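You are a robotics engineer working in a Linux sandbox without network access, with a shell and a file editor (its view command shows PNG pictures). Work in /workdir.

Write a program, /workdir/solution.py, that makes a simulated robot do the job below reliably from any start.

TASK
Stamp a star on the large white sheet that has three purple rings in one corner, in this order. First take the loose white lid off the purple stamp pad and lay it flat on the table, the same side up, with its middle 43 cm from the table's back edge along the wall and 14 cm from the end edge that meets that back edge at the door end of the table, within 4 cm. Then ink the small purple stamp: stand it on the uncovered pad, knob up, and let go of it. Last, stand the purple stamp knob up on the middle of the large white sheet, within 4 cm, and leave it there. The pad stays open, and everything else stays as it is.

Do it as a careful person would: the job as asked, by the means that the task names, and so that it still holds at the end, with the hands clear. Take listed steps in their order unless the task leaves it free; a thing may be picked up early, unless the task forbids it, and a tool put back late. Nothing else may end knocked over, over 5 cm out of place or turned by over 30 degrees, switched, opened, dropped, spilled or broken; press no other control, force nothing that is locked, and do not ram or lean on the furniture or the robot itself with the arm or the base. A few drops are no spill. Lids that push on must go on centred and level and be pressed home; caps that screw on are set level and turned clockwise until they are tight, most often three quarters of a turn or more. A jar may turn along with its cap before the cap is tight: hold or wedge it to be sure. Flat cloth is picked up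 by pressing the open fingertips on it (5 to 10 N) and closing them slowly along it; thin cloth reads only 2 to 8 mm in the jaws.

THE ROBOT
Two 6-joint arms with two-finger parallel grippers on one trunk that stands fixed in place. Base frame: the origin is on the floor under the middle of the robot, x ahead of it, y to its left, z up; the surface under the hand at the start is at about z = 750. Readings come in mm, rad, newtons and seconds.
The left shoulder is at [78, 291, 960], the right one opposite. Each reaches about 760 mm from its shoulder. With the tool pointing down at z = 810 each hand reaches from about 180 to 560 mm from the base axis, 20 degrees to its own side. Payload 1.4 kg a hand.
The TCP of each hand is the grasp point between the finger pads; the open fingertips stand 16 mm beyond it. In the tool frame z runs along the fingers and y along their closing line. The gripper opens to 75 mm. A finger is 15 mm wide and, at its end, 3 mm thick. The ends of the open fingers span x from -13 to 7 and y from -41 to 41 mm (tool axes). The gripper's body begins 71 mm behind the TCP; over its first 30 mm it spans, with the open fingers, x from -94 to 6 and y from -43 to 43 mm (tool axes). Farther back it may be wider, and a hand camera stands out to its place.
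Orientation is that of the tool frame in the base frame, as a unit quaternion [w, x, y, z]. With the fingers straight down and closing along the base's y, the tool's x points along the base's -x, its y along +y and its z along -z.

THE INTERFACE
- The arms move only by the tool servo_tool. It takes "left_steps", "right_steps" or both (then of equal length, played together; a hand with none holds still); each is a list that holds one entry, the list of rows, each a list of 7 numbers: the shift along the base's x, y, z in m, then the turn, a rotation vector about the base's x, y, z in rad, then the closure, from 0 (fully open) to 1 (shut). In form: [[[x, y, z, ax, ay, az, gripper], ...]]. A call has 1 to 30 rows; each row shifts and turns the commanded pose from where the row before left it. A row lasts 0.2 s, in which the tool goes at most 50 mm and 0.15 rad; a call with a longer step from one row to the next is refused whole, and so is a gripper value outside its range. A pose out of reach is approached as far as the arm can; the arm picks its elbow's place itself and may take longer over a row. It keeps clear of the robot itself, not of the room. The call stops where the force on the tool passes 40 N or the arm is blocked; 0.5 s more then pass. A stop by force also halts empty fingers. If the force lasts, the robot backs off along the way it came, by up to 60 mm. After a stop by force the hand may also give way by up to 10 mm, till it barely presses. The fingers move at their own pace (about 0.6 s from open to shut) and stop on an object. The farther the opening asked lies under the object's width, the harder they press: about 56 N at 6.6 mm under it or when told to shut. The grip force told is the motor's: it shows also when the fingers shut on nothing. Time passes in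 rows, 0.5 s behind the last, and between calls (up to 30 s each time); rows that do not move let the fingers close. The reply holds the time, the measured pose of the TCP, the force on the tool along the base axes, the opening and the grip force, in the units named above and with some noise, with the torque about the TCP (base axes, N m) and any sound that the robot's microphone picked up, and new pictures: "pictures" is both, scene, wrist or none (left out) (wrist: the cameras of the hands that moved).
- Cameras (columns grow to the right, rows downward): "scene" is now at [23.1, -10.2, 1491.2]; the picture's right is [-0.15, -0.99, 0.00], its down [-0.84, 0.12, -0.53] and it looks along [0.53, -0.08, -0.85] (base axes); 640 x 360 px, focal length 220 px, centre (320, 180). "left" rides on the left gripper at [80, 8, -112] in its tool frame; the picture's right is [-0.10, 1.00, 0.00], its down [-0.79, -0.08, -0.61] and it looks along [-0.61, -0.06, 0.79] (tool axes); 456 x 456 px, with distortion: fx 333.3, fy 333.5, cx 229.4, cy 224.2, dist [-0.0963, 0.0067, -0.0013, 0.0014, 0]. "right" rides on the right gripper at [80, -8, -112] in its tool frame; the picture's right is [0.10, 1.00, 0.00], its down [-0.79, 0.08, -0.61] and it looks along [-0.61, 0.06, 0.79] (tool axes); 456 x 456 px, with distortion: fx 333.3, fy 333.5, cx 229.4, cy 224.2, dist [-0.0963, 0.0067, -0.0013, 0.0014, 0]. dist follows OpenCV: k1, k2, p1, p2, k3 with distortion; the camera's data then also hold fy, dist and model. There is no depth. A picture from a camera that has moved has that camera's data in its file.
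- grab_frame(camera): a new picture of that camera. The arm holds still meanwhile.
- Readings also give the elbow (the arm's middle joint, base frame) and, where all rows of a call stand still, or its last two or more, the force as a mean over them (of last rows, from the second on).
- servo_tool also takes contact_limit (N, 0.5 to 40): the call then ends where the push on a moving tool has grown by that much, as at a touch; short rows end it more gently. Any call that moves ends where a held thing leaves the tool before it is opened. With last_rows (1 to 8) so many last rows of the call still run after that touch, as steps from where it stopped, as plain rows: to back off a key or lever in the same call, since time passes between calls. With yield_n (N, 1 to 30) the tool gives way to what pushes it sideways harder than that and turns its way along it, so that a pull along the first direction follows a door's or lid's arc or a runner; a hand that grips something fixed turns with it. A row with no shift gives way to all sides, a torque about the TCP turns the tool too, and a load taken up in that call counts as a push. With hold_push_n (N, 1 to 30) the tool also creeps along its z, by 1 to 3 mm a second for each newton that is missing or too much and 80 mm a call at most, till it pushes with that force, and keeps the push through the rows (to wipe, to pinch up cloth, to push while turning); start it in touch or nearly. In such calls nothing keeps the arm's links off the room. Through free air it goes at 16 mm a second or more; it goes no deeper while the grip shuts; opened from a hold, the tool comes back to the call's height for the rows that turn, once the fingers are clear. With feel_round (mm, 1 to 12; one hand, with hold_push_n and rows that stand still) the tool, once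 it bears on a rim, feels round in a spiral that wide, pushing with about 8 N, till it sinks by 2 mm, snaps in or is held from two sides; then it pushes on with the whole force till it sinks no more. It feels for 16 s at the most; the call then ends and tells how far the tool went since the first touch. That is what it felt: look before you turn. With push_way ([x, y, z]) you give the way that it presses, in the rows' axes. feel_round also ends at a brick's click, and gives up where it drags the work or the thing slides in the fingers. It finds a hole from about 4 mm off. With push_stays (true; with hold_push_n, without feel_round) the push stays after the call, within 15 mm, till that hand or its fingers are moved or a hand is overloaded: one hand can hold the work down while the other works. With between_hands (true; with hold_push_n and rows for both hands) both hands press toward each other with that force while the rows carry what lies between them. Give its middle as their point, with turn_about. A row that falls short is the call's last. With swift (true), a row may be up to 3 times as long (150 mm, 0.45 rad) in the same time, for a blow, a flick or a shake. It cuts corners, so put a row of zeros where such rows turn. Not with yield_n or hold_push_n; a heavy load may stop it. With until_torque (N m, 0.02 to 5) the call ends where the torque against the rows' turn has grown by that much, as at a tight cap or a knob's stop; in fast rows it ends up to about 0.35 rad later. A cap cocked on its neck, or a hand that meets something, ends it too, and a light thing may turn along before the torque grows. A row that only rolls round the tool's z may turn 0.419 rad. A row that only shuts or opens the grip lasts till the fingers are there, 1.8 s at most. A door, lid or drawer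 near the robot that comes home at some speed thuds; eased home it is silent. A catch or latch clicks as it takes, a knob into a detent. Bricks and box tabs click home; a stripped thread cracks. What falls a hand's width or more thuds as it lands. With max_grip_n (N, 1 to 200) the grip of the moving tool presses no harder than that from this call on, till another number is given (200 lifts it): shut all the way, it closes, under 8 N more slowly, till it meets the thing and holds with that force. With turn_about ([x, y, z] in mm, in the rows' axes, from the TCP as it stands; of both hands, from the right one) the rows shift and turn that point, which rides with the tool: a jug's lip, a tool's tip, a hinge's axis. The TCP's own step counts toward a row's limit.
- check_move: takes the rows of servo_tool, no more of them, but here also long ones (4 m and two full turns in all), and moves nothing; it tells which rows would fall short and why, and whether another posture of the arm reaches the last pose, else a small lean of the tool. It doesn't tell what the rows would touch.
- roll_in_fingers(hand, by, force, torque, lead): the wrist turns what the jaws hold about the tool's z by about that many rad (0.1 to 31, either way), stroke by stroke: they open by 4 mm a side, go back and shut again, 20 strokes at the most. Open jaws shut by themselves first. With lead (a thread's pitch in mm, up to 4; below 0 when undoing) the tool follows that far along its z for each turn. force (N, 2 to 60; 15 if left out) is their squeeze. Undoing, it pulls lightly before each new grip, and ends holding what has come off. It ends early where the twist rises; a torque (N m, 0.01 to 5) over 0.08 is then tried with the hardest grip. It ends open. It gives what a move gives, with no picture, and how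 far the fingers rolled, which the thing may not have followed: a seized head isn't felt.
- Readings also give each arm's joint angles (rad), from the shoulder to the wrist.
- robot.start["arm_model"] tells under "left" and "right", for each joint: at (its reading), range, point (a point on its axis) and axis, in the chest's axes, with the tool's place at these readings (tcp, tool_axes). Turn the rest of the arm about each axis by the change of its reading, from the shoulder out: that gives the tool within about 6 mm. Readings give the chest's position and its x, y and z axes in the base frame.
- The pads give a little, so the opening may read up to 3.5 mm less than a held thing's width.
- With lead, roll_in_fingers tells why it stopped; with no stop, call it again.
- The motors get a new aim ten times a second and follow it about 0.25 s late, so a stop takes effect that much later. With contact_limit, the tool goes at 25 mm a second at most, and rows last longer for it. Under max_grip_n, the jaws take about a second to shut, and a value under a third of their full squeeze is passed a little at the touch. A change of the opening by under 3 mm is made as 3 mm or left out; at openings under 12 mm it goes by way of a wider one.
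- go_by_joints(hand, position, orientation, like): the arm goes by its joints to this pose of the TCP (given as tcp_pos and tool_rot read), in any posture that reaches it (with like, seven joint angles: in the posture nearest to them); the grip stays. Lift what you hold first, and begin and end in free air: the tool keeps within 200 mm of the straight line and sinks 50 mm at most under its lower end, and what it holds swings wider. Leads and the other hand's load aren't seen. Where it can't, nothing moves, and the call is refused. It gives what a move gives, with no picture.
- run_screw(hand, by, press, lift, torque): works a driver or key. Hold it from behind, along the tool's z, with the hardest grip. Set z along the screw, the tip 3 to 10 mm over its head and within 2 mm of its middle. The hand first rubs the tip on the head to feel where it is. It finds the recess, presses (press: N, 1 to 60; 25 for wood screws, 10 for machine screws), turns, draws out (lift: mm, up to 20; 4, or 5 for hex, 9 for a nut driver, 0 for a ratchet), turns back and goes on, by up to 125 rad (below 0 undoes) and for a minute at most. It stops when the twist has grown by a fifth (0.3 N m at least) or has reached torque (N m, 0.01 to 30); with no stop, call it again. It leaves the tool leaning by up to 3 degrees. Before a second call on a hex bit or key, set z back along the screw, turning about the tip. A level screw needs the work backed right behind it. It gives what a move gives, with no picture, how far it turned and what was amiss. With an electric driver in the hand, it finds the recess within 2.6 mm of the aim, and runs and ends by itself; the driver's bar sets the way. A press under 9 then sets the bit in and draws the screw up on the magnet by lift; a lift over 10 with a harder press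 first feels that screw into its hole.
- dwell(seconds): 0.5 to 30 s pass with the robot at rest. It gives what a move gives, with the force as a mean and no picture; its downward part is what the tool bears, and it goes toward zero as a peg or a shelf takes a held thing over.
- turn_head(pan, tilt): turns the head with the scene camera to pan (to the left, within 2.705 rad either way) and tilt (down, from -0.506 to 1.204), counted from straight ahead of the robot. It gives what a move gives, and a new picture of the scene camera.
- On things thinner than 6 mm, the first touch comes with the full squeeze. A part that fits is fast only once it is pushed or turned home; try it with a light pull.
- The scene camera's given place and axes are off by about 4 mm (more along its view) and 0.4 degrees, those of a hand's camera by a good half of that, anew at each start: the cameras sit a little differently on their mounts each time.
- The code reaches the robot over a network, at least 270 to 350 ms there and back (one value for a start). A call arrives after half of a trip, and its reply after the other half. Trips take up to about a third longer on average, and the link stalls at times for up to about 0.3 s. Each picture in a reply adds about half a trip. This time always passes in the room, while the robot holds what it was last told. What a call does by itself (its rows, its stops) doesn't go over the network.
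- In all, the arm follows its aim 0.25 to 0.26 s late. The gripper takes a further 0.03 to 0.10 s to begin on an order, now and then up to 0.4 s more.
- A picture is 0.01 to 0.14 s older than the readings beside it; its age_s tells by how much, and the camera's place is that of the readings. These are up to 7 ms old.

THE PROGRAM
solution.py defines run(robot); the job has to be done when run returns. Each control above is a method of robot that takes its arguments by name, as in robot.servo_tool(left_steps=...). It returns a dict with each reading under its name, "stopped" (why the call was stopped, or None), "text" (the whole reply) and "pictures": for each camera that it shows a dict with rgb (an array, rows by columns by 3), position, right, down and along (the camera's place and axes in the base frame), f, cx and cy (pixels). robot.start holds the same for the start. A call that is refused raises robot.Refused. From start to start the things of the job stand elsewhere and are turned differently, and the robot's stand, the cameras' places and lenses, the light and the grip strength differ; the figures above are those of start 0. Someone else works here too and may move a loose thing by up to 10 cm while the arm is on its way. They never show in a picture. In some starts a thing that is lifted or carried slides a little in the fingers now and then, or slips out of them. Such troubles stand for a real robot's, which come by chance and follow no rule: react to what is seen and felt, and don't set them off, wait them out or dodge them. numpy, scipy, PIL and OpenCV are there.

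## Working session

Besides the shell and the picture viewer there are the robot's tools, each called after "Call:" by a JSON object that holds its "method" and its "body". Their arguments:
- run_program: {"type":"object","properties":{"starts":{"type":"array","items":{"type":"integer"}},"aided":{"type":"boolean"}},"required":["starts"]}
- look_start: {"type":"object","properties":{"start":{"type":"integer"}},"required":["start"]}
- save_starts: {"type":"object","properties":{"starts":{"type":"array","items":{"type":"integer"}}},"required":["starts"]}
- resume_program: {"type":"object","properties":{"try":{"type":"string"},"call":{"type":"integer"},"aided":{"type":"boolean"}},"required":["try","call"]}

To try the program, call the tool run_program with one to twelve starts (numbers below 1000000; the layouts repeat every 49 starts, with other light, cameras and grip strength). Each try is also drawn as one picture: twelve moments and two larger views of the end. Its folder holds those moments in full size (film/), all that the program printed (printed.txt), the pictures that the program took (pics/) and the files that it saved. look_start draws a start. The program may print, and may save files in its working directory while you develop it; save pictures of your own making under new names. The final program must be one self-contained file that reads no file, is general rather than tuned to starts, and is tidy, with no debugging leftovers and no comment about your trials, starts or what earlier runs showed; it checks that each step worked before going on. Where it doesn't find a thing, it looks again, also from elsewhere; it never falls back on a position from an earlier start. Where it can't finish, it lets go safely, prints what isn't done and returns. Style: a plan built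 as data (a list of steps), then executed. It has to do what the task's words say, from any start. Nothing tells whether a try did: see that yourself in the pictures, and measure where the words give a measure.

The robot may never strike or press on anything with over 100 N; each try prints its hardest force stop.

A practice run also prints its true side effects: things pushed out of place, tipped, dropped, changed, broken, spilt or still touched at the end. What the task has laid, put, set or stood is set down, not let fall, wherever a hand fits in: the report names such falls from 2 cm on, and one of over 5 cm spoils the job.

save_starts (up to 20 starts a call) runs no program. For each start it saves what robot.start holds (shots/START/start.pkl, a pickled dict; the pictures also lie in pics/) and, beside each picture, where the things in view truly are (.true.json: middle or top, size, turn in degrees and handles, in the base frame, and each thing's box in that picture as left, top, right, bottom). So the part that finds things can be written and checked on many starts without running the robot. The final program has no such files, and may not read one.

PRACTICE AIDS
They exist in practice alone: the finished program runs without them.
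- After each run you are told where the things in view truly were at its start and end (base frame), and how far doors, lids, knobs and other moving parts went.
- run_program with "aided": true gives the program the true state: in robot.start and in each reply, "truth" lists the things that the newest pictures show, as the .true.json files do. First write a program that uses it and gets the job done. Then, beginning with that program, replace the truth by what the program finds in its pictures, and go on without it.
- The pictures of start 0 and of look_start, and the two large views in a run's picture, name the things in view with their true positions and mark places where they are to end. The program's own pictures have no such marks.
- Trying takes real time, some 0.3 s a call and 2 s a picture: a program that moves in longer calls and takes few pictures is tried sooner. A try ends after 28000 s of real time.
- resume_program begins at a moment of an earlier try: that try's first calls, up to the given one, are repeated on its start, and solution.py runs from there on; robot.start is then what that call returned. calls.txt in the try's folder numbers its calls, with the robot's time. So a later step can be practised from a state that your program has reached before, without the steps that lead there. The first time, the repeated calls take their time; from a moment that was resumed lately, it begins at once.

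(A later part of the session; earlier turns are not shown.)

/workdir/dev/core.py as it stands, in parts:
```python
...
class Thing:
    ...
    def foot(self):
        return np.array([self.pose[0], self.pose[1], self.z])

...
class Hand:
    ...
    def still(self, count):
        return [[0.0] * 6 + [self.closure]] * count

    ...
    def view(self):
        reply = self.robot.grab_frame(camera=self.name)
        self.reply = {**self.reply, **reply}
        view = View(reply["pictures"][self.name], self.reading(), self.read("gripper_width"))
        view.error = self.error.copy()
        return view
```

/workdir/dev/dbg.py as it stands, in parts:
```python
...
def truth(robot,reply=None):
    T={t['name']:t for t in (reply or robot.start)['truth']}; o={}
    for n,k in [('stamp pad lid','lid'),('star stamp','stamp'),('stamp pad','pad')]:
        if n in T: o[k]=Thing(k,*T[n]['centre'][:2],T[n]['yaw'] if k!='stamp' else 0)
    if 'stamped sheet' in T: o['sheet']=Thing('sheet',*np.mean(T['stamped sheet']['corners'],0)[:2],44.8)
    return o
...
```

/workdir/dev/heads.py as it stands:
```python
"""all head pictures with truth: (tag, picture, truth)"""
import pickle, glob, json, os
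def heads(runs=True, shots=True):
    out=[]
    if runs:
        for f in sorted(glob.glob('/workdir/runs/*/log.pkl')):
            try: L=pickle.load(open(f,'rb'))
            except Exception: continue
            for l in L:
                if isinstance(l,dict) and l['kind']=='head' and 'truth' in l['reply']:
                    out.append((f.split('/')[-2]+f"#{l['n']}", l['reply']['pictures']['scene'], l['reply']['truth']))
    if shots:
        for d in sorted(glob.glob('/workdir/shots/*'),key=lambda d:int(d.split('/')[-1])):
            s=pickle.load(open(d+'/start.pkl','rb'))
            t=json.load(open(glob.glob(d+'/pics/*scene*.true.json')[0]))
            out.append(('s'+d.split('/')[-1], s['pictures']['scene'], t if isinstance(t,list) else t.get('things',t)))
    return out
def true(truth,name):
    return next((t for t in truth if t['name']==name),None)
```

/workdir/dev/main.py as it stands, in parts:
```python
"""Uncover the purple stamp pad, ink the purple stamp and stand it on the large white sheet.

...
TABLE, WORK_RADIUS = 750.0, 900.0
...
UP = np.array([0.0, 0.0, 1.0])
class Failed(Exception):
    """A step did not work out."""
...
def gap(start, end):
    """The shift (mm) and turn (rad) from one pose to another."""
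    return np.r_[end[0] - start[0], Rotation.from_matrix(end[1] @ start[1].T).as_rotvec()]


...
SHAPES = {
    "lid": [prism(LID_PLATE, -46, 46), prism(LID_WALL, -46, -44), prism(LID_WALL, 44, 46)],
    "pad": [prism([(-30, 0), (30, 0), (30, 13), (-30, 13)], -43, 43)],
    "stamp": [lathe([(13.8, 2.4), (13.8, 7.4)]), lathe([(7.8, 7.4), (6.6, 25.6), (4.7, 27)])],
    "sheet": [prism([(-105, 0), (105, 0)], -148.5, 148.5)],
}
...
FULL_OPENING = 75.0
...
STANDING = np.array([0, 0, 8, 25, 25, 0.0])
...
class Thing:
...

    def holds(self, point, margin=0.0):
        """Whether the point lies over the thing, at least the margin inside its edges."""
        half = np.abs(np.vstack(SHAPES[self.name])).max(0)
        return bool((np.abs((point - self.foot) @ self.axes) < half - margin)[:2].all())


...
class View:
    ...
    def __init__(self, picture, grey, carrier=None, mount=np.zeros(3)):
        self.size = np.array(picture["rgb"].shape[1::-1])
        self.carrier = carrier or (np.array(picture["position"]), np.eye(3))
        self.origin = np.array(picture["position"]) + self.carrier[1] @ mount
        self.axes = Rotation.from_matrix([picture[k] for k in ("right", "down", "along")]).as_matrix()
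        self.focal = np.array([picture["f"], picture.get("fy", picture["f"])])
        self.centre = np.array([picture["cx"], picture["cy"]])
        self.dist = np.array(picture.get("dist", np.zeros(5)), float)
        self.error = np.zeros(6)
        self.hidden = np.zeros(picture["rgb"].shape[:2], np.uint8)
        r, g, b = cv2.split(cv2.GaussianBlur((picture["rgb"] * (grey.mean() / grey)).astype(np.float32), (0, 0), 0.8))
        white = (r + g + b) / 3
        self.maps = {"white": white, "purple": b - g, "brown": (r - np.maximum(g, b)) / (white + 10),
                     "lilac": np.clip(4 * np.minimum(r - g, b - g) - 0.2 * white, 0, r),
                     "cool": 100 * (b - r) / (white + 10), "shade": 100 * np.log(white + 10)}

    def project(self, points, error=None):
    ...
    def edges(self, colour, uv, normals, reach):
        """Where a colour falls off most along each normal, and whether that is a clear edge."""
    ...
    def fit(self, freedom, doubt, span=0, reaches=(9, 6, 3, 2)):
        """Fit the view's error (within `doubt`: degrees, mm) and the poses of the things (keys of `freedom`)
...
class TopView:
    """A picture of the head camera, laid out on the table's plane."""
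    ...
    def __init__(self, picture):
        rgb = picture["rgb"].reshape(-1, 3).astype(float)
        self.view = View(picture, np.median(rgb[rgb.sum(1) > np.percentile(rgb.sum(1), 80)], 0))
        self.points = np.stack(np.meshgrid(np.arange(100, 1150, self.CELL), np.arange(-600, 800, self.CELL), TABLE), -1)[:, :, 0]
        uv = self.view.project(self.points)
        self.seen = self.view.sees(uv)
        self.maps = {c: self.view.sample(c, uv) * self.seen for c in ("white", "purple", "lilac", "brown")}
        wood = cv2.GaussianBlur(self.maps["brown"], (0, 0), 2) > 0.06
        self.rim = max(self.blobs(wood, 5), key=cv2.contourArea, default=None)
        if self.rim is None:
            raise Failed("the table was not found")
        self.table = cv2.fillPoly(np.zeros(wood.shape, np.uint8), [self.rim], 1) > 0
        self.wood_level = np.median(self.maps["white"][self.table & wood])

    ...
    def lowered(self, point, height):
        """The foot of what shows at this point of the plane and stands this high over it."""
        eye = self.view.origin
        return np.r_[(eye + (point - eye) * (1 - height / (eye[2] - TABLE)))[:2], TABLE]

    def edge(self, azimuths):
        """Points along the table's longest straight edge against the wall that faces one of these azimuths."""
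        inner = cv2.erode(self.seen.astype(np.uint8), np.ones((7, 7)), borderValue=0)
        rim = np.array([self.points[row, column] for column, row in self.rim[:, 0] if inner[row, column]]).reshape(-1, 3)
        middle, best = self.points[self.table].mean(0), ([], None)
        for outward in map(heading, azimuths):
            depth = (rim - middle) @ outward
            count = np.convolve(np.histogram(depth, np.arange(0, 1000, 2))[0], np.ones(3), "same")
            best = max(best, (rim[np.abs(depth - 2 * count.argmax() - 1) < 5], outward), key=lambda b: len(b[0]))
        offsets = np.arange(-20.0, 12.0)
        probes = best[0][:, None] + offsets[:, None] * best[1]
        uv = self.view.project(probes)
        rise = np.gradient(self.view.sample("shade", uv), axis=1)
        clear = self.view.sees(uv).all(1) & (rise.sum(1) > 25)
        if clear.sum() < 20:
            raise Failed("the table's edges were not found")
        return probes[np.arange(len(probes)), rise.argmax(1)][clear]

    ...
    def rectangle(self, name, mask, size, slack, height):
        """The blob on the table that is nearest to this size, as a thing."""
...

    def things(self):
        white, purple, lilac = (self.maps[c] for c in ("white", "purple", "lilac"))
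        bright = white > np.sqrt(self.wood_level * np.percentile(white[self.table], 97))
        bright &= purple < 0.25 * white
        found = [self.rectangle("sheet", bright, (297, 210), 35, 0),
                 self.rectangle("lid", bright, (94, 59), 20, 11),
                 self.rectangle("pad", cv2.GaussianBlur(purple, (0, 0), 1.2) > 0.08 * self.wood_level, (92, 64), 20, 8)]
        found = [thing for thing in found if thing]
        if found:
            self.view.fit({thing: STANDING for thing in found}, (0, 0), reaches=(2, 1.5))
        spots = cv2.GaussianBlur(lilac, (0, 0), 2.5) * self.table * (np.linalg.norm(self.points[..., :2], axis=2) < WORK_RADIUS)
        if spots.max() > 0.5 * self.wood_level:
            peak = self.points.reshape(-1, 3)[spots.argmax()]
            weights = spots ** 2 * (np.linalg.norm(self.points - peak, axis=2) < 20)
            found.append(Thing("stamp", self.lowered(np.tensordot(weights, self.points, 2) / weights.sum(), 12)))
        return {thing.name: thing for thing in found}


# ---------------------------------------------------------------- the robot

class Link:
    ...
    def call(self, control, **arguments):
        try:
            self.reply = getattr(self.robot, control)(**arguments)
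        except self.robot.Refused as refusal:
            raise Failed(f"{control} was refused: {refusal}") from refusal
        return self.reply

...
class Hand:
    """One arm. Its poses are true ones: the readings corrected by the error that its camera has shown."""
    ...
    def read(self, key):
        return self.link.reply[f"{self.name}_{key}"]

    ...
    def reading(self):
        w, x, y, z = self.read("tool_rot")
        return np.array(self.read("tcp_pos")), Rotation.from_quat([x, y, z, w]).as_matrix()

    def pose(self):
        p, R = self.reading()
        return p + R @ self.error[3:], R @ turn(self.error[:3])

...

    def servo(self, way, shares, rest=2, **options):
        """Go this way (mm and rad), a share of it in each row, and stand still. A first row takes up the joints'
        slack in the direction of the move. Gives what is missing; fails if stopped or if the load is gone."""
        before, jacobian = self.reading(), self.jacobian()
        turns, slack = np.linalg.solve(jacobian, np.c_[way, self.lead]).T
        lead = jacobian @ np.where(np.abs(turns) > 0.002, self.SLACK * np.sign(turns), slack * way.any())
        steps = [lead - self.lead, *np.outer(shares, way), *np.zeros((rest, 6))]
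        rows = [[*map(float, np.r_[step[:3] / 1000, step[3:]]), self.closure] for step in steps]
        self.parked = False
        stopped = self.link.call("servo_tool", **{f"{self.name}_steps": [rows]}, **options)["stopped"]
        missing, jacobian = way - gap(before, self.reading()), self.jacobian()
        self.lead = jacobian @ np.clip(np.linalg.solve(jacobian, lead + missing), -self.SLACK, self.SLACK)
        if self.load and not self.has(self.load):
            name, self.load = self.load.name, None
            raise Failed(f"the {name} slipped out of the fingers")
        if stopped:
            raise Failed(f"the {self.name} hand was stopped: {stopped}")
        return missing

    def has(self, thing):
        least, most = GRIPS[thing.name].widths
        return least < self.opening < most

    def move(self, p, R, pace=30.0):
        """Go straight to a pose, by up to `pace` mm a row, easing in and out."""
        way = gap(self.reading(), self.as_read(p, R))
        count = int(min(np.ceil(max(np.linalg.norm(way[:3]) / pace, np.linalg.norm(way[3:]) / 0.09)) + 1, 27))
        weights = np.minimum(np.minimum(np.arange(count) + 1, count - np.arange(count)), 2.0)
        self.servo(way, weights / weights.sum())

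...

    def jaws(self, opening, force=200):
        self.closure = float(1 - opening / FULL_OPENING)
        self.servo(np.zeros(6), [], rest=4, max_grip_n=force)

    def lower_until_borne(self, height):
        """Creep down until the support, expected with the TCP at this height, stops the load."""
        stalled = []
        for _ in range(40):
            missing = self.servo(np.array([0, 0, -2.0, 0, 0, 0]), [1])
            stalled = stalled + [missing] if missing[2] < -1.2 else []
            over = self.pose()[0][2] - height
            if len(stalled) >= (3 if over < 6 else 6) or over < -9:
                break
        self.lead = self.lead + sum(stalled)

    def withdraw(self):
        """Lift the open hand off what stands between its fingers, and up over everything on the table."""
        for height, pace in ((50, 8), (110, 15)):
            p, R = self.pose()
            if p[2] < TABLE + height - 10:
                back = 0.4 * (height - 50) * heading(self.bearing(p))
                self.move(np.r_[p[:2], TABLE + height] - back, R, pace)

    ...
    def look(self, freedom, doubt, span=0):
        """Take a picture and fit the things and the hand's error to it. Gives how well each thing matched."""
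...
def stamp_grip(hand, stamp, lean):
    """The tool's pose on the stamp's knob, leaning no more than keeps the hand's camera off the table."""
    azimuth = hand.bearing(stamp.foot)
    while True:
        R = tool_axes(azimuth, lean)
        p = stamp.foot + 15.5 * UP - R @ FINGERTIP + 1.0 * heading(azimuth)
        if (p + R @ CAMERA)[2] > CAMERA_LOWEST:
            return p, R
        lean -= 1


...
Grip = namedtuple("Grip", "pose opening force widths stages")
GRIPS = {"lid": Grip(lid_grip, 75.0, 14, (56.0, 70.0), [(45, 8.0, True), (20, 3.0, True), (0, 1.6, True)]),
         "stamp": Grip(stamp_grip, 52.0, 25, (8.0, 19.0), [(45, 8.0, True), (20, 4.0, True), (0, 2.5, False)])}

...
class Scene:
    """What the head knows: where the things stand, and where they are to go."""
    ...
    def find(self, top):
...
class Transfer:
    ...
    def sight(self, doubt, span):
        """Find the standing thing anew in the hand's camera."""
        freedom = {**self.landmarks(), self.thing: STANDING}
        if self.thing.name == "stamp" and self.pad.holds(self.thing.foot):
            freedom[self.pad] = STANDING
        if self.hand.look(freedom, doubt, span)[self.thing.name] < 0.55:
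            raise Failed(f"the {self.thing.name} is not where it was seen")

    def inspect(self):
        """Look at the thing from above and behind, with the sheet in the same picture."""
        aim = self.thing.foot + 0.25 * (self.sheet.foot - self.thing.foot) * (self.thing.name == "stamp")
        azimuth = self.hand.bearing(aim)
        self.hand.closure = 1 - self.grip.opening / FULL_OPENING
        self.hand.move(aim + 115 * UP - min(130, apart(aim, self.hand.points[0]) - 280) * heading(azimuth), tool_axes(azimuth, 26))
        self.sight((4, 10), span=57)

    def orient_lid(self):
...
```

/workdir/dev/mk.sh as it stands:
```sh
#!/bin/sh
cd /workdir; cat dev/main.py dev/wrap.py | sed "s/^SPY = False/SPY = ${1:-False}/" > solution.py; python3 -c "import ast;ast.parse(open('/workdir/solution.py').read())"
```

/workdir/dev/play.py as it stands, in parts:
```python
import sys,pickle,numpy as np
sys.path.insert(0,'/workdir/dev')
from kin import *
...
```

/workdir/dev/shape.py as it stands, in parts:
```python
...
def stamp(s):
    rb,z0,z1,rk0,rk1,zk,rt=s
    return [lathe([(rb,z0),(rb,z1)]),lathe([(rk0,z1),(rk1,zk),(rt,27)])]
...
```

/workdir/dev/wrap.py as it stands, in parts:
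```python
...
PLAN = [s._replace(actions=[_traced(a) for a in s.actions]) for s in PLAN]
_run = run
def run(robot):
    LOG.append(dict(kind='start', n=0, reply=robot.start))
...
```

View /tmp/a.png

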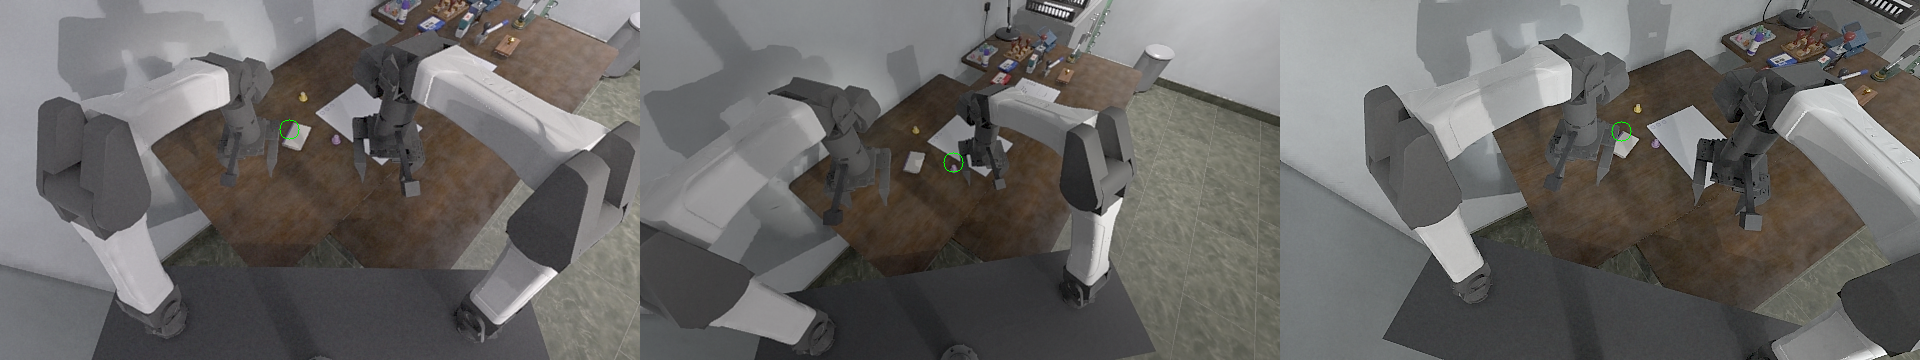

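```bash
cd /workdir && cp dev/main.py dev/main_v2.py && python3 - <<'EOF'
import re
s=open('dev/main.py').read()
def rep(a,b,n=1):
    global s
    assert s.count(a)==n,(s.count(a),a)
    s=s.replace(a,b)
rep('''    def holds(self, point, margin=0.0):
        """Whether the point lies over the thing, at least the margin inside its edges."""
        half = np.abs(np.vstack(SHAPES[self.name])).max(0)
        return bool((np.abs((point - self.foot) @ self.axes) < half - margin)[:2].all())
''','''    def holds(self, points, margin=0.0):
        """Whether the points lie over the thing, at least the margin inside its edges."""
        half = np.abs(np.vstack(SHAPES[self.name])).max(0)
        return (np.abs((points - self.foot) @ self.axes) < half - margin)[..., :2].all(-1)
''')
rep('''                     "lilac": np.clip(4 * np.minimum(r - g, b - g) - 0.2 * white, 0, r),
''','''                     "lilac": np.clip(4 * np.minimum(r - g, b - g) - 0.2 * white, 0, r),
                     "mauve": np.clip(4 * np.minimum(2 * (r - g), b - g), 0, g),
''')
rep('''for c in ("white", "purple", "lilac", "brown")}''','''for c in ("white", "purple", "mauve", "brown")}''')
rep('''        middle, best = self.points[self.table].mean(0), ([], None)''','''        middle, best = self.points[self.table].mean(0), (rim[:0], UP)''')
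rep('''    def things(self):
        white, purple, lilac = (self.maps[c] for c in ("white", "purple", "lilac"))
''','''    def stamp(self, lid):
        """The clearest mauve spot that is wider than the pad's rim and narrower than the pad."""
        mauve = cv2.GaussianBlur(self.maps["mauve"].astype(np.float32), (0, 0), 1)
        small, large = (cv2.morphologyEx(mauve, cv2.MORPH_OPEN, cv2.getStructuringElement(cv2.MORPH_ELLIPSE, (n, n)))
                        for n in (9, 19))
        spots = cv2.GaussianBlur(small - large, (0, 0), 2.5) * self.table
        spots *= np.linalg.norm(self.points[..., :2], axis=2) < WORK_RADIUS
        if lid:
            spots *= ~lid.holds(self.points, -14)
        if spots.max() < 0.55 * self.wood_level:
            return None
        peak = self.points.reshape(-1, 3)[spots.argmax()]
        weights = spots ** 2 * (np.linalg.norm(self.points - peak, axis=2) < 20)
        return Thing("stamp", self.lowered(np.tensordot(weights, self.points, 2) / weights.sum(), 12))

    def things(self):
        white, purple = self.maps["white"], self.maps["purple"]
''')
a=s.index('        found = [self.rectangle("sheet"'); b=s.index('# ---------------------------------------------------------------- the robot')
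s=s[:a]+'''        sheet, lid = self.rectangle("sheet", bright, (297, 210), 35, 0), self.rectangle("lid", bright, (94, 59), 20, 11)
        pad = self.rectangle("pad", cv2.GaussianBlur(purple, (0, 0), 1.2) > 0.08 * self.wood_level, (92, 64), 20, 8)
        if sheet:
            self.view.fit({thing: STANDING for thing in (sheet, lid, pad) if thing}, (0, 0), reaches=(2, 1.5))
        return {thing.name: thing for thing in (sheet, lid, pad, self.stamp(lid)) if thing}


'''+s[b:]
a=s.index('    def servo(self, way'); b=s.index('    def has(self, thing)')
s=s[:a]+'''    def send(self, steps, **options):
        """Run these rows (mm and rad). Fails if the hand is stopped or its load is gone."""
        rows = [[*map(float, np.r_[step[:3] / 1000, step[3:]]), self.closure] for step in steps]
        self.parked = False
        stopped = self.link.call("servo_tool", **{f"{self.name}_steps": [rows]}, **options)["stopped"]
        if self.load and not self.has(self.load):
            name, self.load = self.load.name, None
            raise Failed(f"the {name} slipped out of the fingers")
        if stopped:
            self.lead = np.zeros(6)
            raise Failed(f"the {self.name} hand was stopped: {stopped}")

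    def servo(self, way, shares):
        """Go this way, a share of it in each row, and stand still. A first row takes up the joints' slack in the
        direction of the move. Gives what is missing."""
        before, jacobian = self.reading(), self.jacobian()
        turns, slack = np.linalg.solve(jacobian, np.c_[way, self.lead]).T
        lead = jacobian @ np.where(np.abs(turns) > 0.002, self.SLACK * np.sign(turns), slack)
        self.send([lead - self.lead, *np.outer(shares, way), *np.zeros((2, 6))])
        missing, jacobian = way - gap(before, self.reading()), self.jacobian()
        self.lead = jacobian @ np.clip(np.linalg.solve(jacobian, lead + missing), -self.SLACK, self.SLACK)
        return missing

'''+s[b:]
a=s.index('    def jaws(self'); b=s.index('    def withdraw(self)')
s=s[:a]+'''    def jaws(self, opening, force=200):
        self.closure = float(1 - opening / FULL_OPENING)
        self.send(np.zeros((6, 6)), max_grip_n=force)

    def lower_until_borne(self, height):
        """Creep down until the support, expected with the TCP at this height, stops the load. The nearer to that
        height, the fewer steps must fall short."""
        stalls = 0
        for _ in range(40):
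            stalls = stalls + 1 if self.servo(np.array([0, 0, -2.0, 0, 0, 0]), [1])[2] < -1.2 else 0
            over = self.pose()[0][2] - height
            if over < -5 or stalls > np.clip(over / 2 - 0.5, 0, 5):
                return

'''+s[b:]
rep('''[(45, 8.0, True), (20, 3.0, True), (0, 1.6, True)]''','''[(45, 8.0, True), (20, 3.5, True), (0, 2.4, True)]''')
rep('''[(45, 8.0, True), (20, 4.0, True), (0, 2.5, False)]''','''[(45, 8.0, True), (20, 5.0, True), (0, 3.2, False)]''')
rep('''stamp.foot + 15.5 * UP''','''stamp.foot + 14.5 * UP''')
rep('''        if self.hand.look(freedom, doubt, span)[self.thing.name] < 0.55:
            raise Failed(f"the {self.thing.name} is not where it was seen")
''','''        matched = self.hand.look(freedom, doubt, span)
        if matched[self.thing.name] < 0.55 and self.hand.look({self.thing: STANDING}, (0, 0), 45)[self.thing.name] < 0.7:
            raise Failed(f"the {self.thing.name} is not where it was seen")
        return matched
''')
rep('''        self.sight((4, 10), span=57)
''','''        if self.sight((4, 10), span=57)["sheet"] < 0.5:
            raise Failed("the sheet is not where it was seen")
''')
open('dev/main.py','w').write(s)
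w=open('dev/wrap.py').read()
w=w.replace("_run = run\n","""_lower = Hand.lower_until_borne
def lower(self, height):
    _lower(self, height); print('   over', round(self.pose()[0][2] - height, 1))
Hand.lower_until_borne = lower
_run = run
""")
open('dev/wrap.py','w').write(w)
EOF
cat > dev/testhead.py <<'EOF'
import sys; sys.path.insert(0,'/workdir/dev')
from heads import *
from main import *
np.set_printoptions(precision=0,suppress=True)
names={'lid':'stamp pad lid','pad':'stamp pad','stamp':'star stamp','sheet':'stamped sheet'}
bad=0;H=heads(shots='-s' in sys.argv)
for tag,p,tr in H:
    sc=Scene(None,None)
    try: sc.find(TopView(p)); msg=''
    except Failed as f: msg=str(f)
    row='';worst=0
    for k,n in names.items():
        t=true(tr,n)
        if t and k in sc.things:
            d=sc.things[k].foot[:2]-np.array(t['centre'][:2]); row+=f' {k}{d}'; worst=max(worst,np.linalg.norm(d))
    if msg or worst>16 or '-v' in sys.argv: print(tag.ljust(16),row,msg); bad+=1
print(bad,'of',len(H))
EOF
python3 dev/testhead.py -v; sh dev/mk.sh True
```

```text
008_start0#4      lid[12.  9.] pad[11.  8.] stamp[5. 8.] sheet[8. 6.] 
008_start0#4      lid[12.  9.] pad[11.  8.] stamp[5. 8.] sheet[8. 6.] 
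009_start0#4      lid[11.  9.] pad[10.  8.] stamp[5. 8.] sheet[8. 6.] 
010_start0#4      lid[12.  9.] pad[11.  8.] stamp[5. 7.] sheet[8. 6.] 
010_start0#46     lid[6. 8.] pad[8. 8.] stamp[5. 7.] sheet[8. 6.] 
010_start0#47     lid[5. 8.] pad[9. 8.] stamp[5. 7.] sheet[8. 6.] 
010_start0#117    lid[6. 8.] pad[9. 9.] stamp[4. 7.] sheet[8. 6.] 
010_start0#118    lid[6. 8.] pad[10.  9.] stamp[4. 6.] sheet[8. 6.] 
010_start0#174    lid[6. 8.] pad[11.  9.] stamp[8. 9.] sheet[9. 6.] 
010_start0#175    lid[6. 8.] pad[10.  8.] stamp[8. 9.] sheet[9. 6.] 
010_start0#217    lid[6. 8.] pad[10.  8.] stamp[ 8. 10.] sheet[9. 6.] 
010_start0#218    lid[6. 8.] pad[10.  9.] stamp[3. 9.] sheet[9. 6.] 
011_start1#4      lid[5. 8.] pad[5. 7.] stamp[-1.  6.] sheet[2. 7.] 
011_start1#39     lid[4. 7.] pad[4. 7.] stamp[-0.  6.] sheet[2. 7.] 
011_start1#40     lid[4. 7.] pad[3. 6.] stamp[-1.  6.] sheet[2. 7.] 
011_start1#71     lid[4. 7.] pad[4. 7.] stamp[0. 7.] sheet[2. 7.] 
011_start1#80     lid[4. 7.] pad[4. 7.] stamp[0. 7.] sheet[2. 7.] 
011_start1#144    lid[4. 7.] pad[4. 7.] stamp[-2.  6.] sheet[2. 7.] 
011_start1#145    lid[4. 7.] pad[3. 7.] stamp[-2.  6.] sheet[2. 7.] 
011_start1#176    lid[4. 7.] pad[3. 7.] stamp[-1.  6.] sheet[2. 7.] 
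011_start1#203    lid[4. 7.] pad[3. 7.] stamp[-0.  7.] sheet[2. 7.] 
011_start1#245    lid[4. 7.] pad[4. 8.] stamp[0. 6.] sheet[2. 7.] 
011_start1#246    lid[4. 7.] pad[4. 8.] stamp[0. 6.] sheet[2. 7.] 
012_start0#4      lid[12.  9.] pad[11.  8.] stamp[5. 7.] sheet[8. 6.] 
012_start0#39     lid[6. 8.] pad[8. 8.] stamp[5. 6.] sheet[8. 6.] 
012_start0#56     lid[5. 8.] pad[7. 9.] stamp[3. 8.] sheet[6. 7.] 
012_start0#74     lid[6. 7.] pad[9. 7.] stamp[6. 7.] sheet[10.  5.] 
012_start0#103    lid[6. 7.] pad[10.  9.] stamp[7. 7.] sheet[10.  5.] 
012_start0#135    lid[7. 8.] pad[10.  8.] stamp[ 7. 11.] sheet[9. 7.] 
012_start0#141    lid[6. 8.] pad[9. 8.] stamp[8. 8.] sheet[9. 6.] 
012_start1#4      lid[5. 8.] pad[5. 7.] stamp[-1.  7.] sheet[2. 7.] 
012_start1#42     lid[3. 7.] pad[4. 7.] stamp[-1.  7.] sheet[2. 7.] 
012_start1#72     lid[3. 7.] pad[2. 8.] stamp[-3.  6.] sheet[2. 7.] 
012_start1#106    lid[3. 7.] pad[4. 7.] stamp[-3.  9.] sheet[3. 7.] 
012_start1#112    lid[1. 7.] pad[1. 8.] stamp[-6. 10.] sheet[-0.  7.] 
35 of 35
```

Call:
{"method": "run_program", "body": {"starts": [2,5,6,11], "aided": true}}

```text
start 2: the program ran to its end; ended at 369 s after 162 calls; force stops 0; side effects: sheet was pushed out of place; picture: runs/013_start2/film.png
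truly, at the start (base frame, mm): stamp pad lid middle [602.0, 84.0, 758.0], turned -19.0 degrees; door end table area top [357.0, 166.0, 750.0], turned -45.0 degrees; star stamp middle [614.0, -33.0, 763.0], turned 29.0 degrees; stamp pad middle [603.0, 85.0, 757.0], turned -19.0 degrees; stamped sheet middle [681.0, -154.0, 750.0], its own corners [[501.0, -184.0, 750.0], [649.0, -333.0, 750.0], [860.0, -124.0, 750.0], [712.0, 25.0, 750.0]], 100% lying open
truly, at the end (base frame, mm): stamp pad lid middle [370.0, 166.0, 756.0], turned -36.0 degrees; door end table area top [357.0, 166.0, 750.0], turned -45.0 degrees; star stamp middle [693.0, -193.0, 764.0], turned 13.0 degrees; stamp pad middle [602.0, 83.0, 757.0], turned -18.0 degrees; stamped sheet middle [713.0, -200.0, 750.0], its own corners [[534.0, -235.0, 750.0], [686.0, -380.0, 750.0], [891.0, -165.0, 750.0], [739.0, -20.0, 750.0]], 100% lying open
truly, parts that move: red ink pad lid turns from 0 (shut) to 125 (open) degrees: -0 at the start, -0 to -0 on the way, -0 at the end
194]z754y12t1 pad[602, 83]z750y-18t0 pad[1089, -389]z750y-41t0 sheet[700, -190]  
  #152 t347.5 r d[ 0.  0. -2.] at[ 695.6 -198.4  776.4] F[-1.  -0.1  1.9] w12.0 g21.9 el0.91 cam800 lid[370, 166]z750y-36t0 stamp[694, -194]z752y12t2 pad[602, 83]z750y-18t0 pad[1089, -389]z750y-41t0 sheet[700, -190]  
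  #153 t349.4 r d[ 0.1  0.  -1.9] at[ 696.1 -198.9  774.5] F[-0.1 -0.2  1.9] w12.0 g21.5 el0.91 cam798 lid[370, 166]z750y-36t0 stamp[694, -194]z750y12t1 pad[602, 83]z750y-18t0 pad[1089, -389]z750y-41t0 sheet[700, -190]  
  #154 t351.1 r d[-0.2 -0.  -2.8] at[ 697.7 -198.7  773.9] F[-2.4 -0.4  2.7] w12.0 g21.4 el0.91 cam797 lid[370, 166]z750y-36t0 stamp[696, -194]z750y12t1 pad[602, 83]z750y-18t0 pad[1089, -389]z750y-41t0 sheet[709, -197]  
   over -1.6
  #155 t353.7 r d[0. 0. 0.] at[ 697.4 -198.8  772.8] F[0.4 0.  1.6] w52.1 g0.1 el0.92 cam796 lid[370, 166]z750y-36t0 stamp[693, -193]z750y13t0 pad[602, 83]z750y-18t0 pad[1089, -389]z750y-41t0 sheet[713, -200] sheet[976, -544]  
  #156 t356.1 r d[ 6.   0.9 38.2] at[ 695.2 -199.6  784.8] F[ 0.8 -0.1 -2.3] w52.1 g0.0 el0.89 cam810 lid[370, 166]z750y-36t0 stamp[693, -193]z750y13t0 pad[602, 83]z750y-18t0 pad[1089, -389]z750y-41t0 sheet[713, -200]  
  #157 t358.9 r d[-25.7  -4.3  67.6] at[ 675.7 -203.   859.4] F[ 9.   1.9 -0.8] w52.1 g0.1 el1.03 cam882 lid[370, 166]z750y-36t0 stamp[693, -193]z750y13t0 pad[602, 83]z750y-18t0 sheet[713, -200]  
== inspect right 46
  #158 t361.6 r d[-97.9 -14.8   0. ] at[ 576.7 -218.2  859.4] F[ 6.5  1.4 -1.1] w52.1 g0.1 el1.13 cam929 lid[370, 166]z750y-36t0 stamp[693, -193]z750y13t0 pad[602, 83]z750y-18t0 sheet[713, -200]  
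LOOK #159 r err[ 2.3 -1.8  4.3  5.3 20.2 -5.3] tcp[ 565.5 -200.   862.2] sh1.00 stamp[ 710.1 -184.1  750. ]y0.2t0q0.14 | lid[370, 166]z750y-36t0 stamp[693, -193]z750y13t0 pad[602, 83]z750y-18t0 sheet[713, -200]
LOOK #160 r err[ 2.3 -1.8  4.3  5.3 20.2 -5.3] tcp[ 565.5 -200.   862.2] stamp[ 684.6 -181.9  750. ]y-4.7t0q1.00 | lid[370, 166]z750y-36t0 stamp[693, -193]z750y13t0 pad[602, 83]z750y-18t0 sheet[713, -200]
  #161 t367.8 r d[-356.6 -322.2  134.4] at[ 221.1 -538.2 1002.7] F[-2.9  4.7 -2.7] w74.9 g0.2 el1.46 cam1116 lid[370, 166]z750y-36t0 stamp[693, -193]z750y13t0 pad[602, 83]z750y-18t0 sheet[713, -200]  
SURVEY #162 sheet[ 716.7 -199.6  750. ]y46.7t0 lid[373.1 166.1 750. ]y-35.4t0 pad[606.5  84.3 750. ]y-17.2t0 stamp[ 693.5 -192.9  750. ]y0.0t0 goal [360.7 159.2 750. ] | lid[370, 166]z750y-36t0 stamp[693, -193]z750y13t0 pad[602, 83]z750y-18t0 sheet[713, -200]
Done.

start 5: the program ran to its end; ended at 234 s after 104 calls; force stops 0; side effects: none; picture: runs/013_start5/film.png
truly, at the start (base frame, mm): stamp pad lid middle [602.0, 84.0, 758.0], turned -19.0 degrees; door end table area top [357.0, 166.0, 750.0], turned -45.0 degrees; star stamp middle [576.0, -47.0, 763.0], turned 17.0 degrees; stamp pad middle [603.0, 85.0, 757.0], turned -19.0 degrees; stamped sheet middle [681.0, -154.0, 750.0], its own corners [[501.0, -184.0, 750.0], [649.0, -333.0, 750.0], [860.0, -124.0, 750.0], [712.0, 25.0, 750.0]], 100% lying open
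truly, at the end (base frame, mm): stamp pad lid middle [366.0, 164.0, 756.0], turned -44.0 degrees; door end table area top [357.0, 166.0, 750.0], turned -45.0 degrees; star stamp middle [677.0, -158.0, 764.0], turned 4.0 degrees; stamp pad middle [599.0, 87.0, 757.0], turned -18.0 degrees; stamped sheet middle [681.0, -154.0, 750.0], its own corners [[501.0, -184.0, 750.0], [649.0, -333.0, 750.0], [860.0, -124.0, 750.0], [712.0, 25.0, 750.0]], 100% lying open
5, -157]z760y4t1 pad[599, 87]z750y-18t0 sheet[681, -154]  
  #93 t209.4 r d[ 1.5  0.3 -0.8] at[ 675.5 -155.5  794.3] F[2.9 0.6 0.8] w11.9 g24.3 el1.15 cam809 lid[366, 164]z750y-44t0 stamp[677, -157]z758y4t1 pad[599, 87]z750y-18t0 sheet[681, -154]  
  #94 t211.2 r d[ 0.3  0.1 -4.2] at[ 674.8 -155.9  790.6] F[-4.3 -0.6  2. ] w11.9 g23.2 el1.16 cam806 lid[366, 164]z750y-44t0 stamp[676, -158]z754y4t1 pad[599, 87]z750y-18t0 sheet[681, -154]  
  #95 t213.1 r d[-0.3 -0.1 -3.1] at[ 675.1 -155.3  788.8] F[-1.1  0.2  2.1] w11.9 g24.3 el1.16 cam804 lid[366, 164]z750y-44t0 stamp[676, -158]z753y4t1 pad[599, 87]z750y-18t0 sheet[681, -154]  
  #96 t214.9 r d[ 1.1  0.2 -1.1] at[ 674.6 -155.8  786.2] F[-4.  -0.9  2.2] w11.9 g24.3 el1.16 cam802 lid[366, 164]z750y-44t0 stamp[676, -158]z750y4t1 pad[599, 87]z750y-18t0 sheet[681, -154]  
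  #97 t216.8 r d[-0.2 -0.  -2.5] at[ 675.8 -155.7  785.9] F[-5.6 -1.2  2.7] w11.9 g23.5 el1.16 cam801 lid[366, 164]z750y-44t0 stamp[677, -158]z750y4t1 pad[599, 87]z750y-18t0 sheet[681, -154]  
   over -2.4
  #98 t219.4 r d[0. 0. 0.] at[ 676.5 -156.4  783.9] F[-3.6 -0.5  1.7] w51.7 g0.1 el1.16 cam798 lid[366, 164]z750y-44t0 stamp[677, -158]z750y4t0 pad[599, 87]z750y-18t0 sheet[681, -154]  
  #99 t221.9 r d[ 4.6  1.  34.7] at[ 675.5 -156.8  796.9] F[ 2.3  0.6 -3.1] w51.7 g0.0 el1.15 cam813 lid[366, 164]z750y-44t0 stamp[677, -158]z750y4t0 pad[599, 87]z750y-18t0 sheet[681, -154]  
  #100 t224.7 r d[-25.9  -5.9  63.3] at[ 655.  -161.5  867.3] F[ 7.2  1.7 -1.1] w51.7 g0.0 el1.25 cam882 lid[366, 164]z750y-44t0 stamp[677, -158]z750y4t0 pad[599, 87]z750y-18t0 sheet[681, -154]  
== inspect right 46
  #101 t227.6 r d[-94.9 -16.8   1.4] at[ 559.3 -180.9  868. ] F[ 4.9  0.4 -1. ] w51.7 g0.1 el1.30 cam931 lid[366, 164]z750y-44t0 stamp[677, -158]z750y4t0 pad[599, 87]z750y-18t0 sheet[681, -154]  
LOOK #102 r err[-0.1  1.2 -2.  -1.1 -4.6  2.8] tcp[ 562.4 -184.9  865.9] sh1.00 stamp[ 681.8 -157.8  750. ]y-7.8t0q1.00 | lid[366, 164]z750y-44t0 stamp[677, -158]z750y4t0 pad[599, 87]z750y-18t0 sheet[681, -154]
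  #103 t233.2 r d[-327.3 -338.9  133.8] at[ 232.  -517.5 1008.9] F[-2.   3.5 -2. ] w74.8 g0.0 el1.52 cam1119 lid[366, 164]z750y-44t0 stamp[677, -158]z750y4t0 pad[599, 87]z750y-18t0 sheet[681, -154]  
SURVEY #104 sheet[ 685.7 -154.7  750. ]y44.1t0 lid[372.9 163.9 750. ]y-44.8t0 pad[607.1  86.  750. ]y-19.4t0 stamp[ 677.7 -157.1  750. ]y0.0t0 goal [368.3 159.4 750. ] | lid[366, 164]z750y-44t0 stamp[677, -158]z750y4t0 pad[599, 87]z750y-18t0 sheet[681, -154]
Done.

start 6: the program ran to its end; ended at 219 s after 93 calls; force stops 0; side effects: none; picture: runs/013_start6/film.png
truly, at the start (base frame, mm): stamp pad lid middle [638.0, 49.0, 758.0], turned -19.0 degrees; door end table area top [392.0, 131.0, 750.0], turned -45.0 degrees; star stamp middle [697.0, -34.0, 763.0], turned 152.0 degrees; stamp pad middle [638.0, 50.0, 757.0], turned -19.0 degrees; stamped sheet middle [716.0, -189.0, 750.0], its own corners [[537.0, -219.0, 750.0], [684.0, -368.0, 750.0], [895.0, -159.0, 750.0], [748.0, -10.0, 750.0]], 100% lying open
truly, at the end (base frame, mm): stamp pad lid middle [405.0, 128.0, 756.0], turned -45.0 degrees; door end table area top [392.0, 131.0, 750.0], turned -45.0 degrees; star stamp middle [713.0, -191.0, 764.0], turned 139.0 degrees; stamp pad middle [638.0, 50.0, 757.0], turned -18.0 degrees; stamped sheet middle [717.0, -189.0, 750.0], its own corners [[537.0, -219.0, 750.0], [685.0, -368.0, 750.0], [896.0, -160.0, 750.0], [749.0, -10.0, 750.0]], 100% lying open
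] tcp[ 712.3 -184.1  806.9] sh1.00 stamp[ 721.8 -181.5  776.1]y-0.1t4q0.67 | lid[405, 128]z750y-45t0 stamp[717, -184]z777y140t1 pad[638, 50]z750y-18t0 sheet[716, -189]
   sheet sheet[ 718.  -187.9  750. ]y44.5t0
== set_down right 46
  #83 t195.4 r d[ -3.6  -5.4 -20.1] at[ 712.2 -191.9  796.2] F[-10.7  -1.8   1.7] w11.8 g21.5 el0.88 cam810 lid[405, 128]z750y-45t0 stamp[713, -190]z757y139t2 pad[638, 50]z750y-18t0 sheet[716, -189]  
  #84 t197.3 r d[-0.3 -0.  -3. ] at[ 711.1 -191.6  792.8] F[-5.3 -0.5  2. ] w11.8 g21.8 el0.88 cam807 lid[405, 128]z750y-45t0 stamp[712, -190]z753y139t2 pad[638, 50]z750y-18t0 sheet[716, -189]  
  #85 t199.2 r d[ 0.7  0.1 -1.5] at[ 710.7 -191.9  790.5] F[-7.3 -1.1  1.5] w11.8 g21.1 el0.88 cam805 lid[405, 128]z750y-45t0 stamp[712, -190]z751y139t2 pad[638, 50]z750y-18t0 sheet[716, -189]  
  #86 t201.1 r d[-0.2 -0.  -2.7] at[ 711.9 -191.9  790.1] F[-5.7 -0.5  1.9] w11.8 g21.8 el0.88 cam804 lid[405, 128]z750y-45t0 stamp[713, -190]z751y139t2 pad[638, 50]z750y-18t0 sheet[716, -189]  
   over -0.3
  #87 t203.8 r d[0. 0. 0.] at[ 712.9 -192.4  789.2] F[-6.3 -0.8  1.2] w52.1 g0.1 el0.87 cam803 lid[405, 128]z750y-45t0 stamp[713, -191]z750y139t0 pad[638, 50]z750y-18t0 sheet[717, -189]  
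  #88 t206.3 r d[ 4.2  0.7 36. ] at[ 712.6 -192.7  802.8] F[ 4.4  1.1 -3.1] w52.1 g0.1 el0.85 cam817 lid[405, 128]z750y-45t0 stamp[713, -191]z750y139t0 pad[638, 50]z750y-18t0 sheet[717, -189]  
  #89 t209.2 r d[-26.2  -4.4  62.6] at[ 690.6 -196.7  873. ] F[ 9.2  1.7 -0.8] w52.1 g0.0 el1.00 cam887 lid[405, 128]z750y-45t0 stamp[713, -191]z750y139t0 pad[638, 50]z750y-18t0 sheet[717, -189]  
== inspect right 46
  #90 t211.9 r d[-94.5 -14.8   1.9] at[ 594.1 -212.   874.1] F[ 2.5  0.6 -1.2] w52.1 g0.0 el1.11 cam934 lid[405, 128]z750y-45t0 stamp[713, -191]z750y139t0 pad[638, 50]z750y-18t0 sheet[717, -189]  
LOOK #91 r err[1.4 2.8 1.4 3.8 2.4 4.6] tcp[ 592.5 -209.8  868.2] sh1.00 stamp[ 715.2 -189.4  750. ]y5.4t0q0.98 | lid[405, 128]z750y-45t0 stamp[713, -191]z750y139t0 pad[638, 50]z750y-18t0 sheet[717, -189]
  #92 t218.0 r d[-363.2 -314.1  132.4] at[ 233.3 -525.1 1014.6] F[-1.9  3.5 -1.8] w74.9 g0.1 el1.50 cam1121 lid[405, 128]z750y-45t0 stamp[713, -191]z750y139t0 pad[638, 50]z750y-18t0 sheet[717, -189]  
SURVEY #93 sheet[ 719.2 -188.4  750. ]y44.6t0 lid[407.6 130.3 750. ]y-44.8t0 pad[641.5  52.5 750. ]y-18.2t0 stamp[ 712.8 -189.4  750. ]y0.0t0 goal [398.3 131.1 750. ] | lid[405, 128]z750y-45t0 stamp[713, -191]z750y139t0 pad[638, 50]z750y-18t0 sheet[717, -189]
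Done.

start 11: the program ran to its end; ended at 369 s after 199 calls; force stops 0; side effects: sheet was pushed out of place; picture: runs/013_start11/film.png
truly, at the start (base frame, mm): stamp pad lid middle [638.0, 119.0, 758.0], turned -19.0 degrees; door end table area top [392.0, 202.0, 750.0], turned -45.0 degrees; star stamp middle [593.0, -70.0, 763.0], turned 138.0 degrees; stamp pad middle [638.0, 121.0, 757.0], turned -19.0 degrees; stamped sheet middle [716.0, -119.0, 750.0], its own corners [[537.0, -149.0, 750.0], [684.0, -298.0, 750.0], [895.0, -89.0, 750.0], [748.0, 60.0, 750.0]], 100% lying open
truly, at the end (base frame, mm): stamp pad lid middle [398.0, 209.0, 756.0], turned -44.0 degrees; door end table area top [392.0, 202.0, 750.0], turned -45.0 degrees; star stamp middle [610.0, 119.0, 775.0], turned 151.0 degrees; stamp pad middle [636.0, 121.0, 757.0], turned -18.0 degrees; stamped sheet middle [720.0, -40.0, 750.0], its own corners [[539.0, -54.0, 750.0], [673.0, -216.0, 750.0], [902.0, -26.0, 750.0], [768.0, 135.0, 750.0]], 100% lying open
0 sheet[720, -40]
SURVEY #181 lid[398.6 212.3 750. ]y-43.2t0 pad[640.4 127.8 750. ]y-16.4t0 stamp[608.8 122.4 762.5]y0.0t0 goal [399.5 204.5 750. ] | lid[398, 209]z750y-44t0 stamp[610, 119]z762y151t0 pad[636, 121]z750y-18t0 sheet[720, -40]
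SURVEY #183 lid[399.3 212.9 750. ]y-43.5t0 pad[640.6 128.4 750. ]y-16.7t0 stamp[610.6 123.  762.5]y0.0t0 goal [399.5 204.5 750. ] | lid[398, 209]z750y-44t0 stamp[610, 119]z762y151t0 pad[636, 121]z750y-18t0 sheet[720, -40]
Trouble at 'stand the stamp on the pad': the sheet was not found
SURVEY #185 lid[398.3 212.  750. ]y-45.0t0 pad[640.6 128.  750. ]y-18.4t0 stamp[610.  123.6 762.5]y0.0t0 goal [399.5 204.5 750. ] | lid[398, 209]z750y-44t0 stamp[610, 119]z762y151t0 pad[636, 121]z750y-18t0 sheet[720, -40]
SURVEY #187 lid[398.1 212.2 750. ]y-45.0t0 pad[640.3 127.4 750. ]y-18.4t0 stamp[610.1 123.7 762.5]y0.0t0 goal [399.5 204.5 750. ] | lid[398, 209]z750y-44t0 stamp[610, 119]z762y151t0 pad[636, 121]z750y-18t0 sheet[720, -40]
SURVEY #189 lid[398.3 211.9 750. ]y-41.6t0 pad[640.8 127.9 750. ]y-16.7t0 stamp[610.9 123.3 762.5]y0.0t0 goal [399.5 204.5 750. ] | lid[398, 209]z750y-44t0 stamp[610, 119]z762y151t0 pad[636, 121]z750y-18t0 sheet[720, -40]
SURVEY #191 lid[399.7 212.5 750. ]y-42.6t0 pad[641.3 128.1 750. ]y-18.4t0 stamp[611.1 124.2 762.5]y0.0t0 goal [399.5 204.5 750. ] | lid[398, 209]z750y-44t0 stamp[610, 119]z762y151t0 pad[636, 121]z750y-18t0 sheet[720, -40]
Trouble at 'stand the stamp on the pad': the sheet was not found
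SURVEY #193 lid[398.6 211.8 750. ]y-42.6t0 pad[640.1 128.2 750. ]y-17.1t0 stamp[608.5 122.5 762.5]y0.0t0 goal [399.5 204.5 750. ] | lid[398, 209]z750y-44t0 stamp[610, 119]z762y151t0 pad[636, 121]z750y-18t0 sheet[720, -40]
SURVEY #195 lid[398.3 212.3 750. ]y-43.2t0 pad[640.3 127.9 750. ]y-18.4t0 stamp[612.3 123.3 762.5]y0.0t0 goal [399.5 204.5 750. ] | lid[398, 209]z750y-44t0 stamp[610, 119]z762y151t0 pad[636, 121]z750y-18t0 sheet[720, -40]
SURVEY #197 lid[399.3 213.2 750. ]y-45.0t0 pad[641.4 128.5 750. ]y-18.4t0 stamp[611.9 123.6 762.5]y0.0t0 goal [399.5 204.5 750. ] | lid[398, 209]z750y-44t0 stamp[610, 119]z762y151t0 pad[636, 121]z750y-18t0 sheet[720, -40]
SURVEY #199 lid[398.9 212.6 750. ]y-45.0t0 pad[640.7 128.  750. ]y-18.4t0 stamp[610.2 123.3 762.5]y0.0t0 goal [399.5 204.5 750. ] | lid[398, 209]z750y-44t0 stamp[610, 119]z762y151t0 pad[636, 121]z750y-18t0 sheet[720, -40]
Trouble at 'stand the stamp on the pad': the sheet was not found
Not done: stand the stamp on the pad; stand the stamp on the sheet
```

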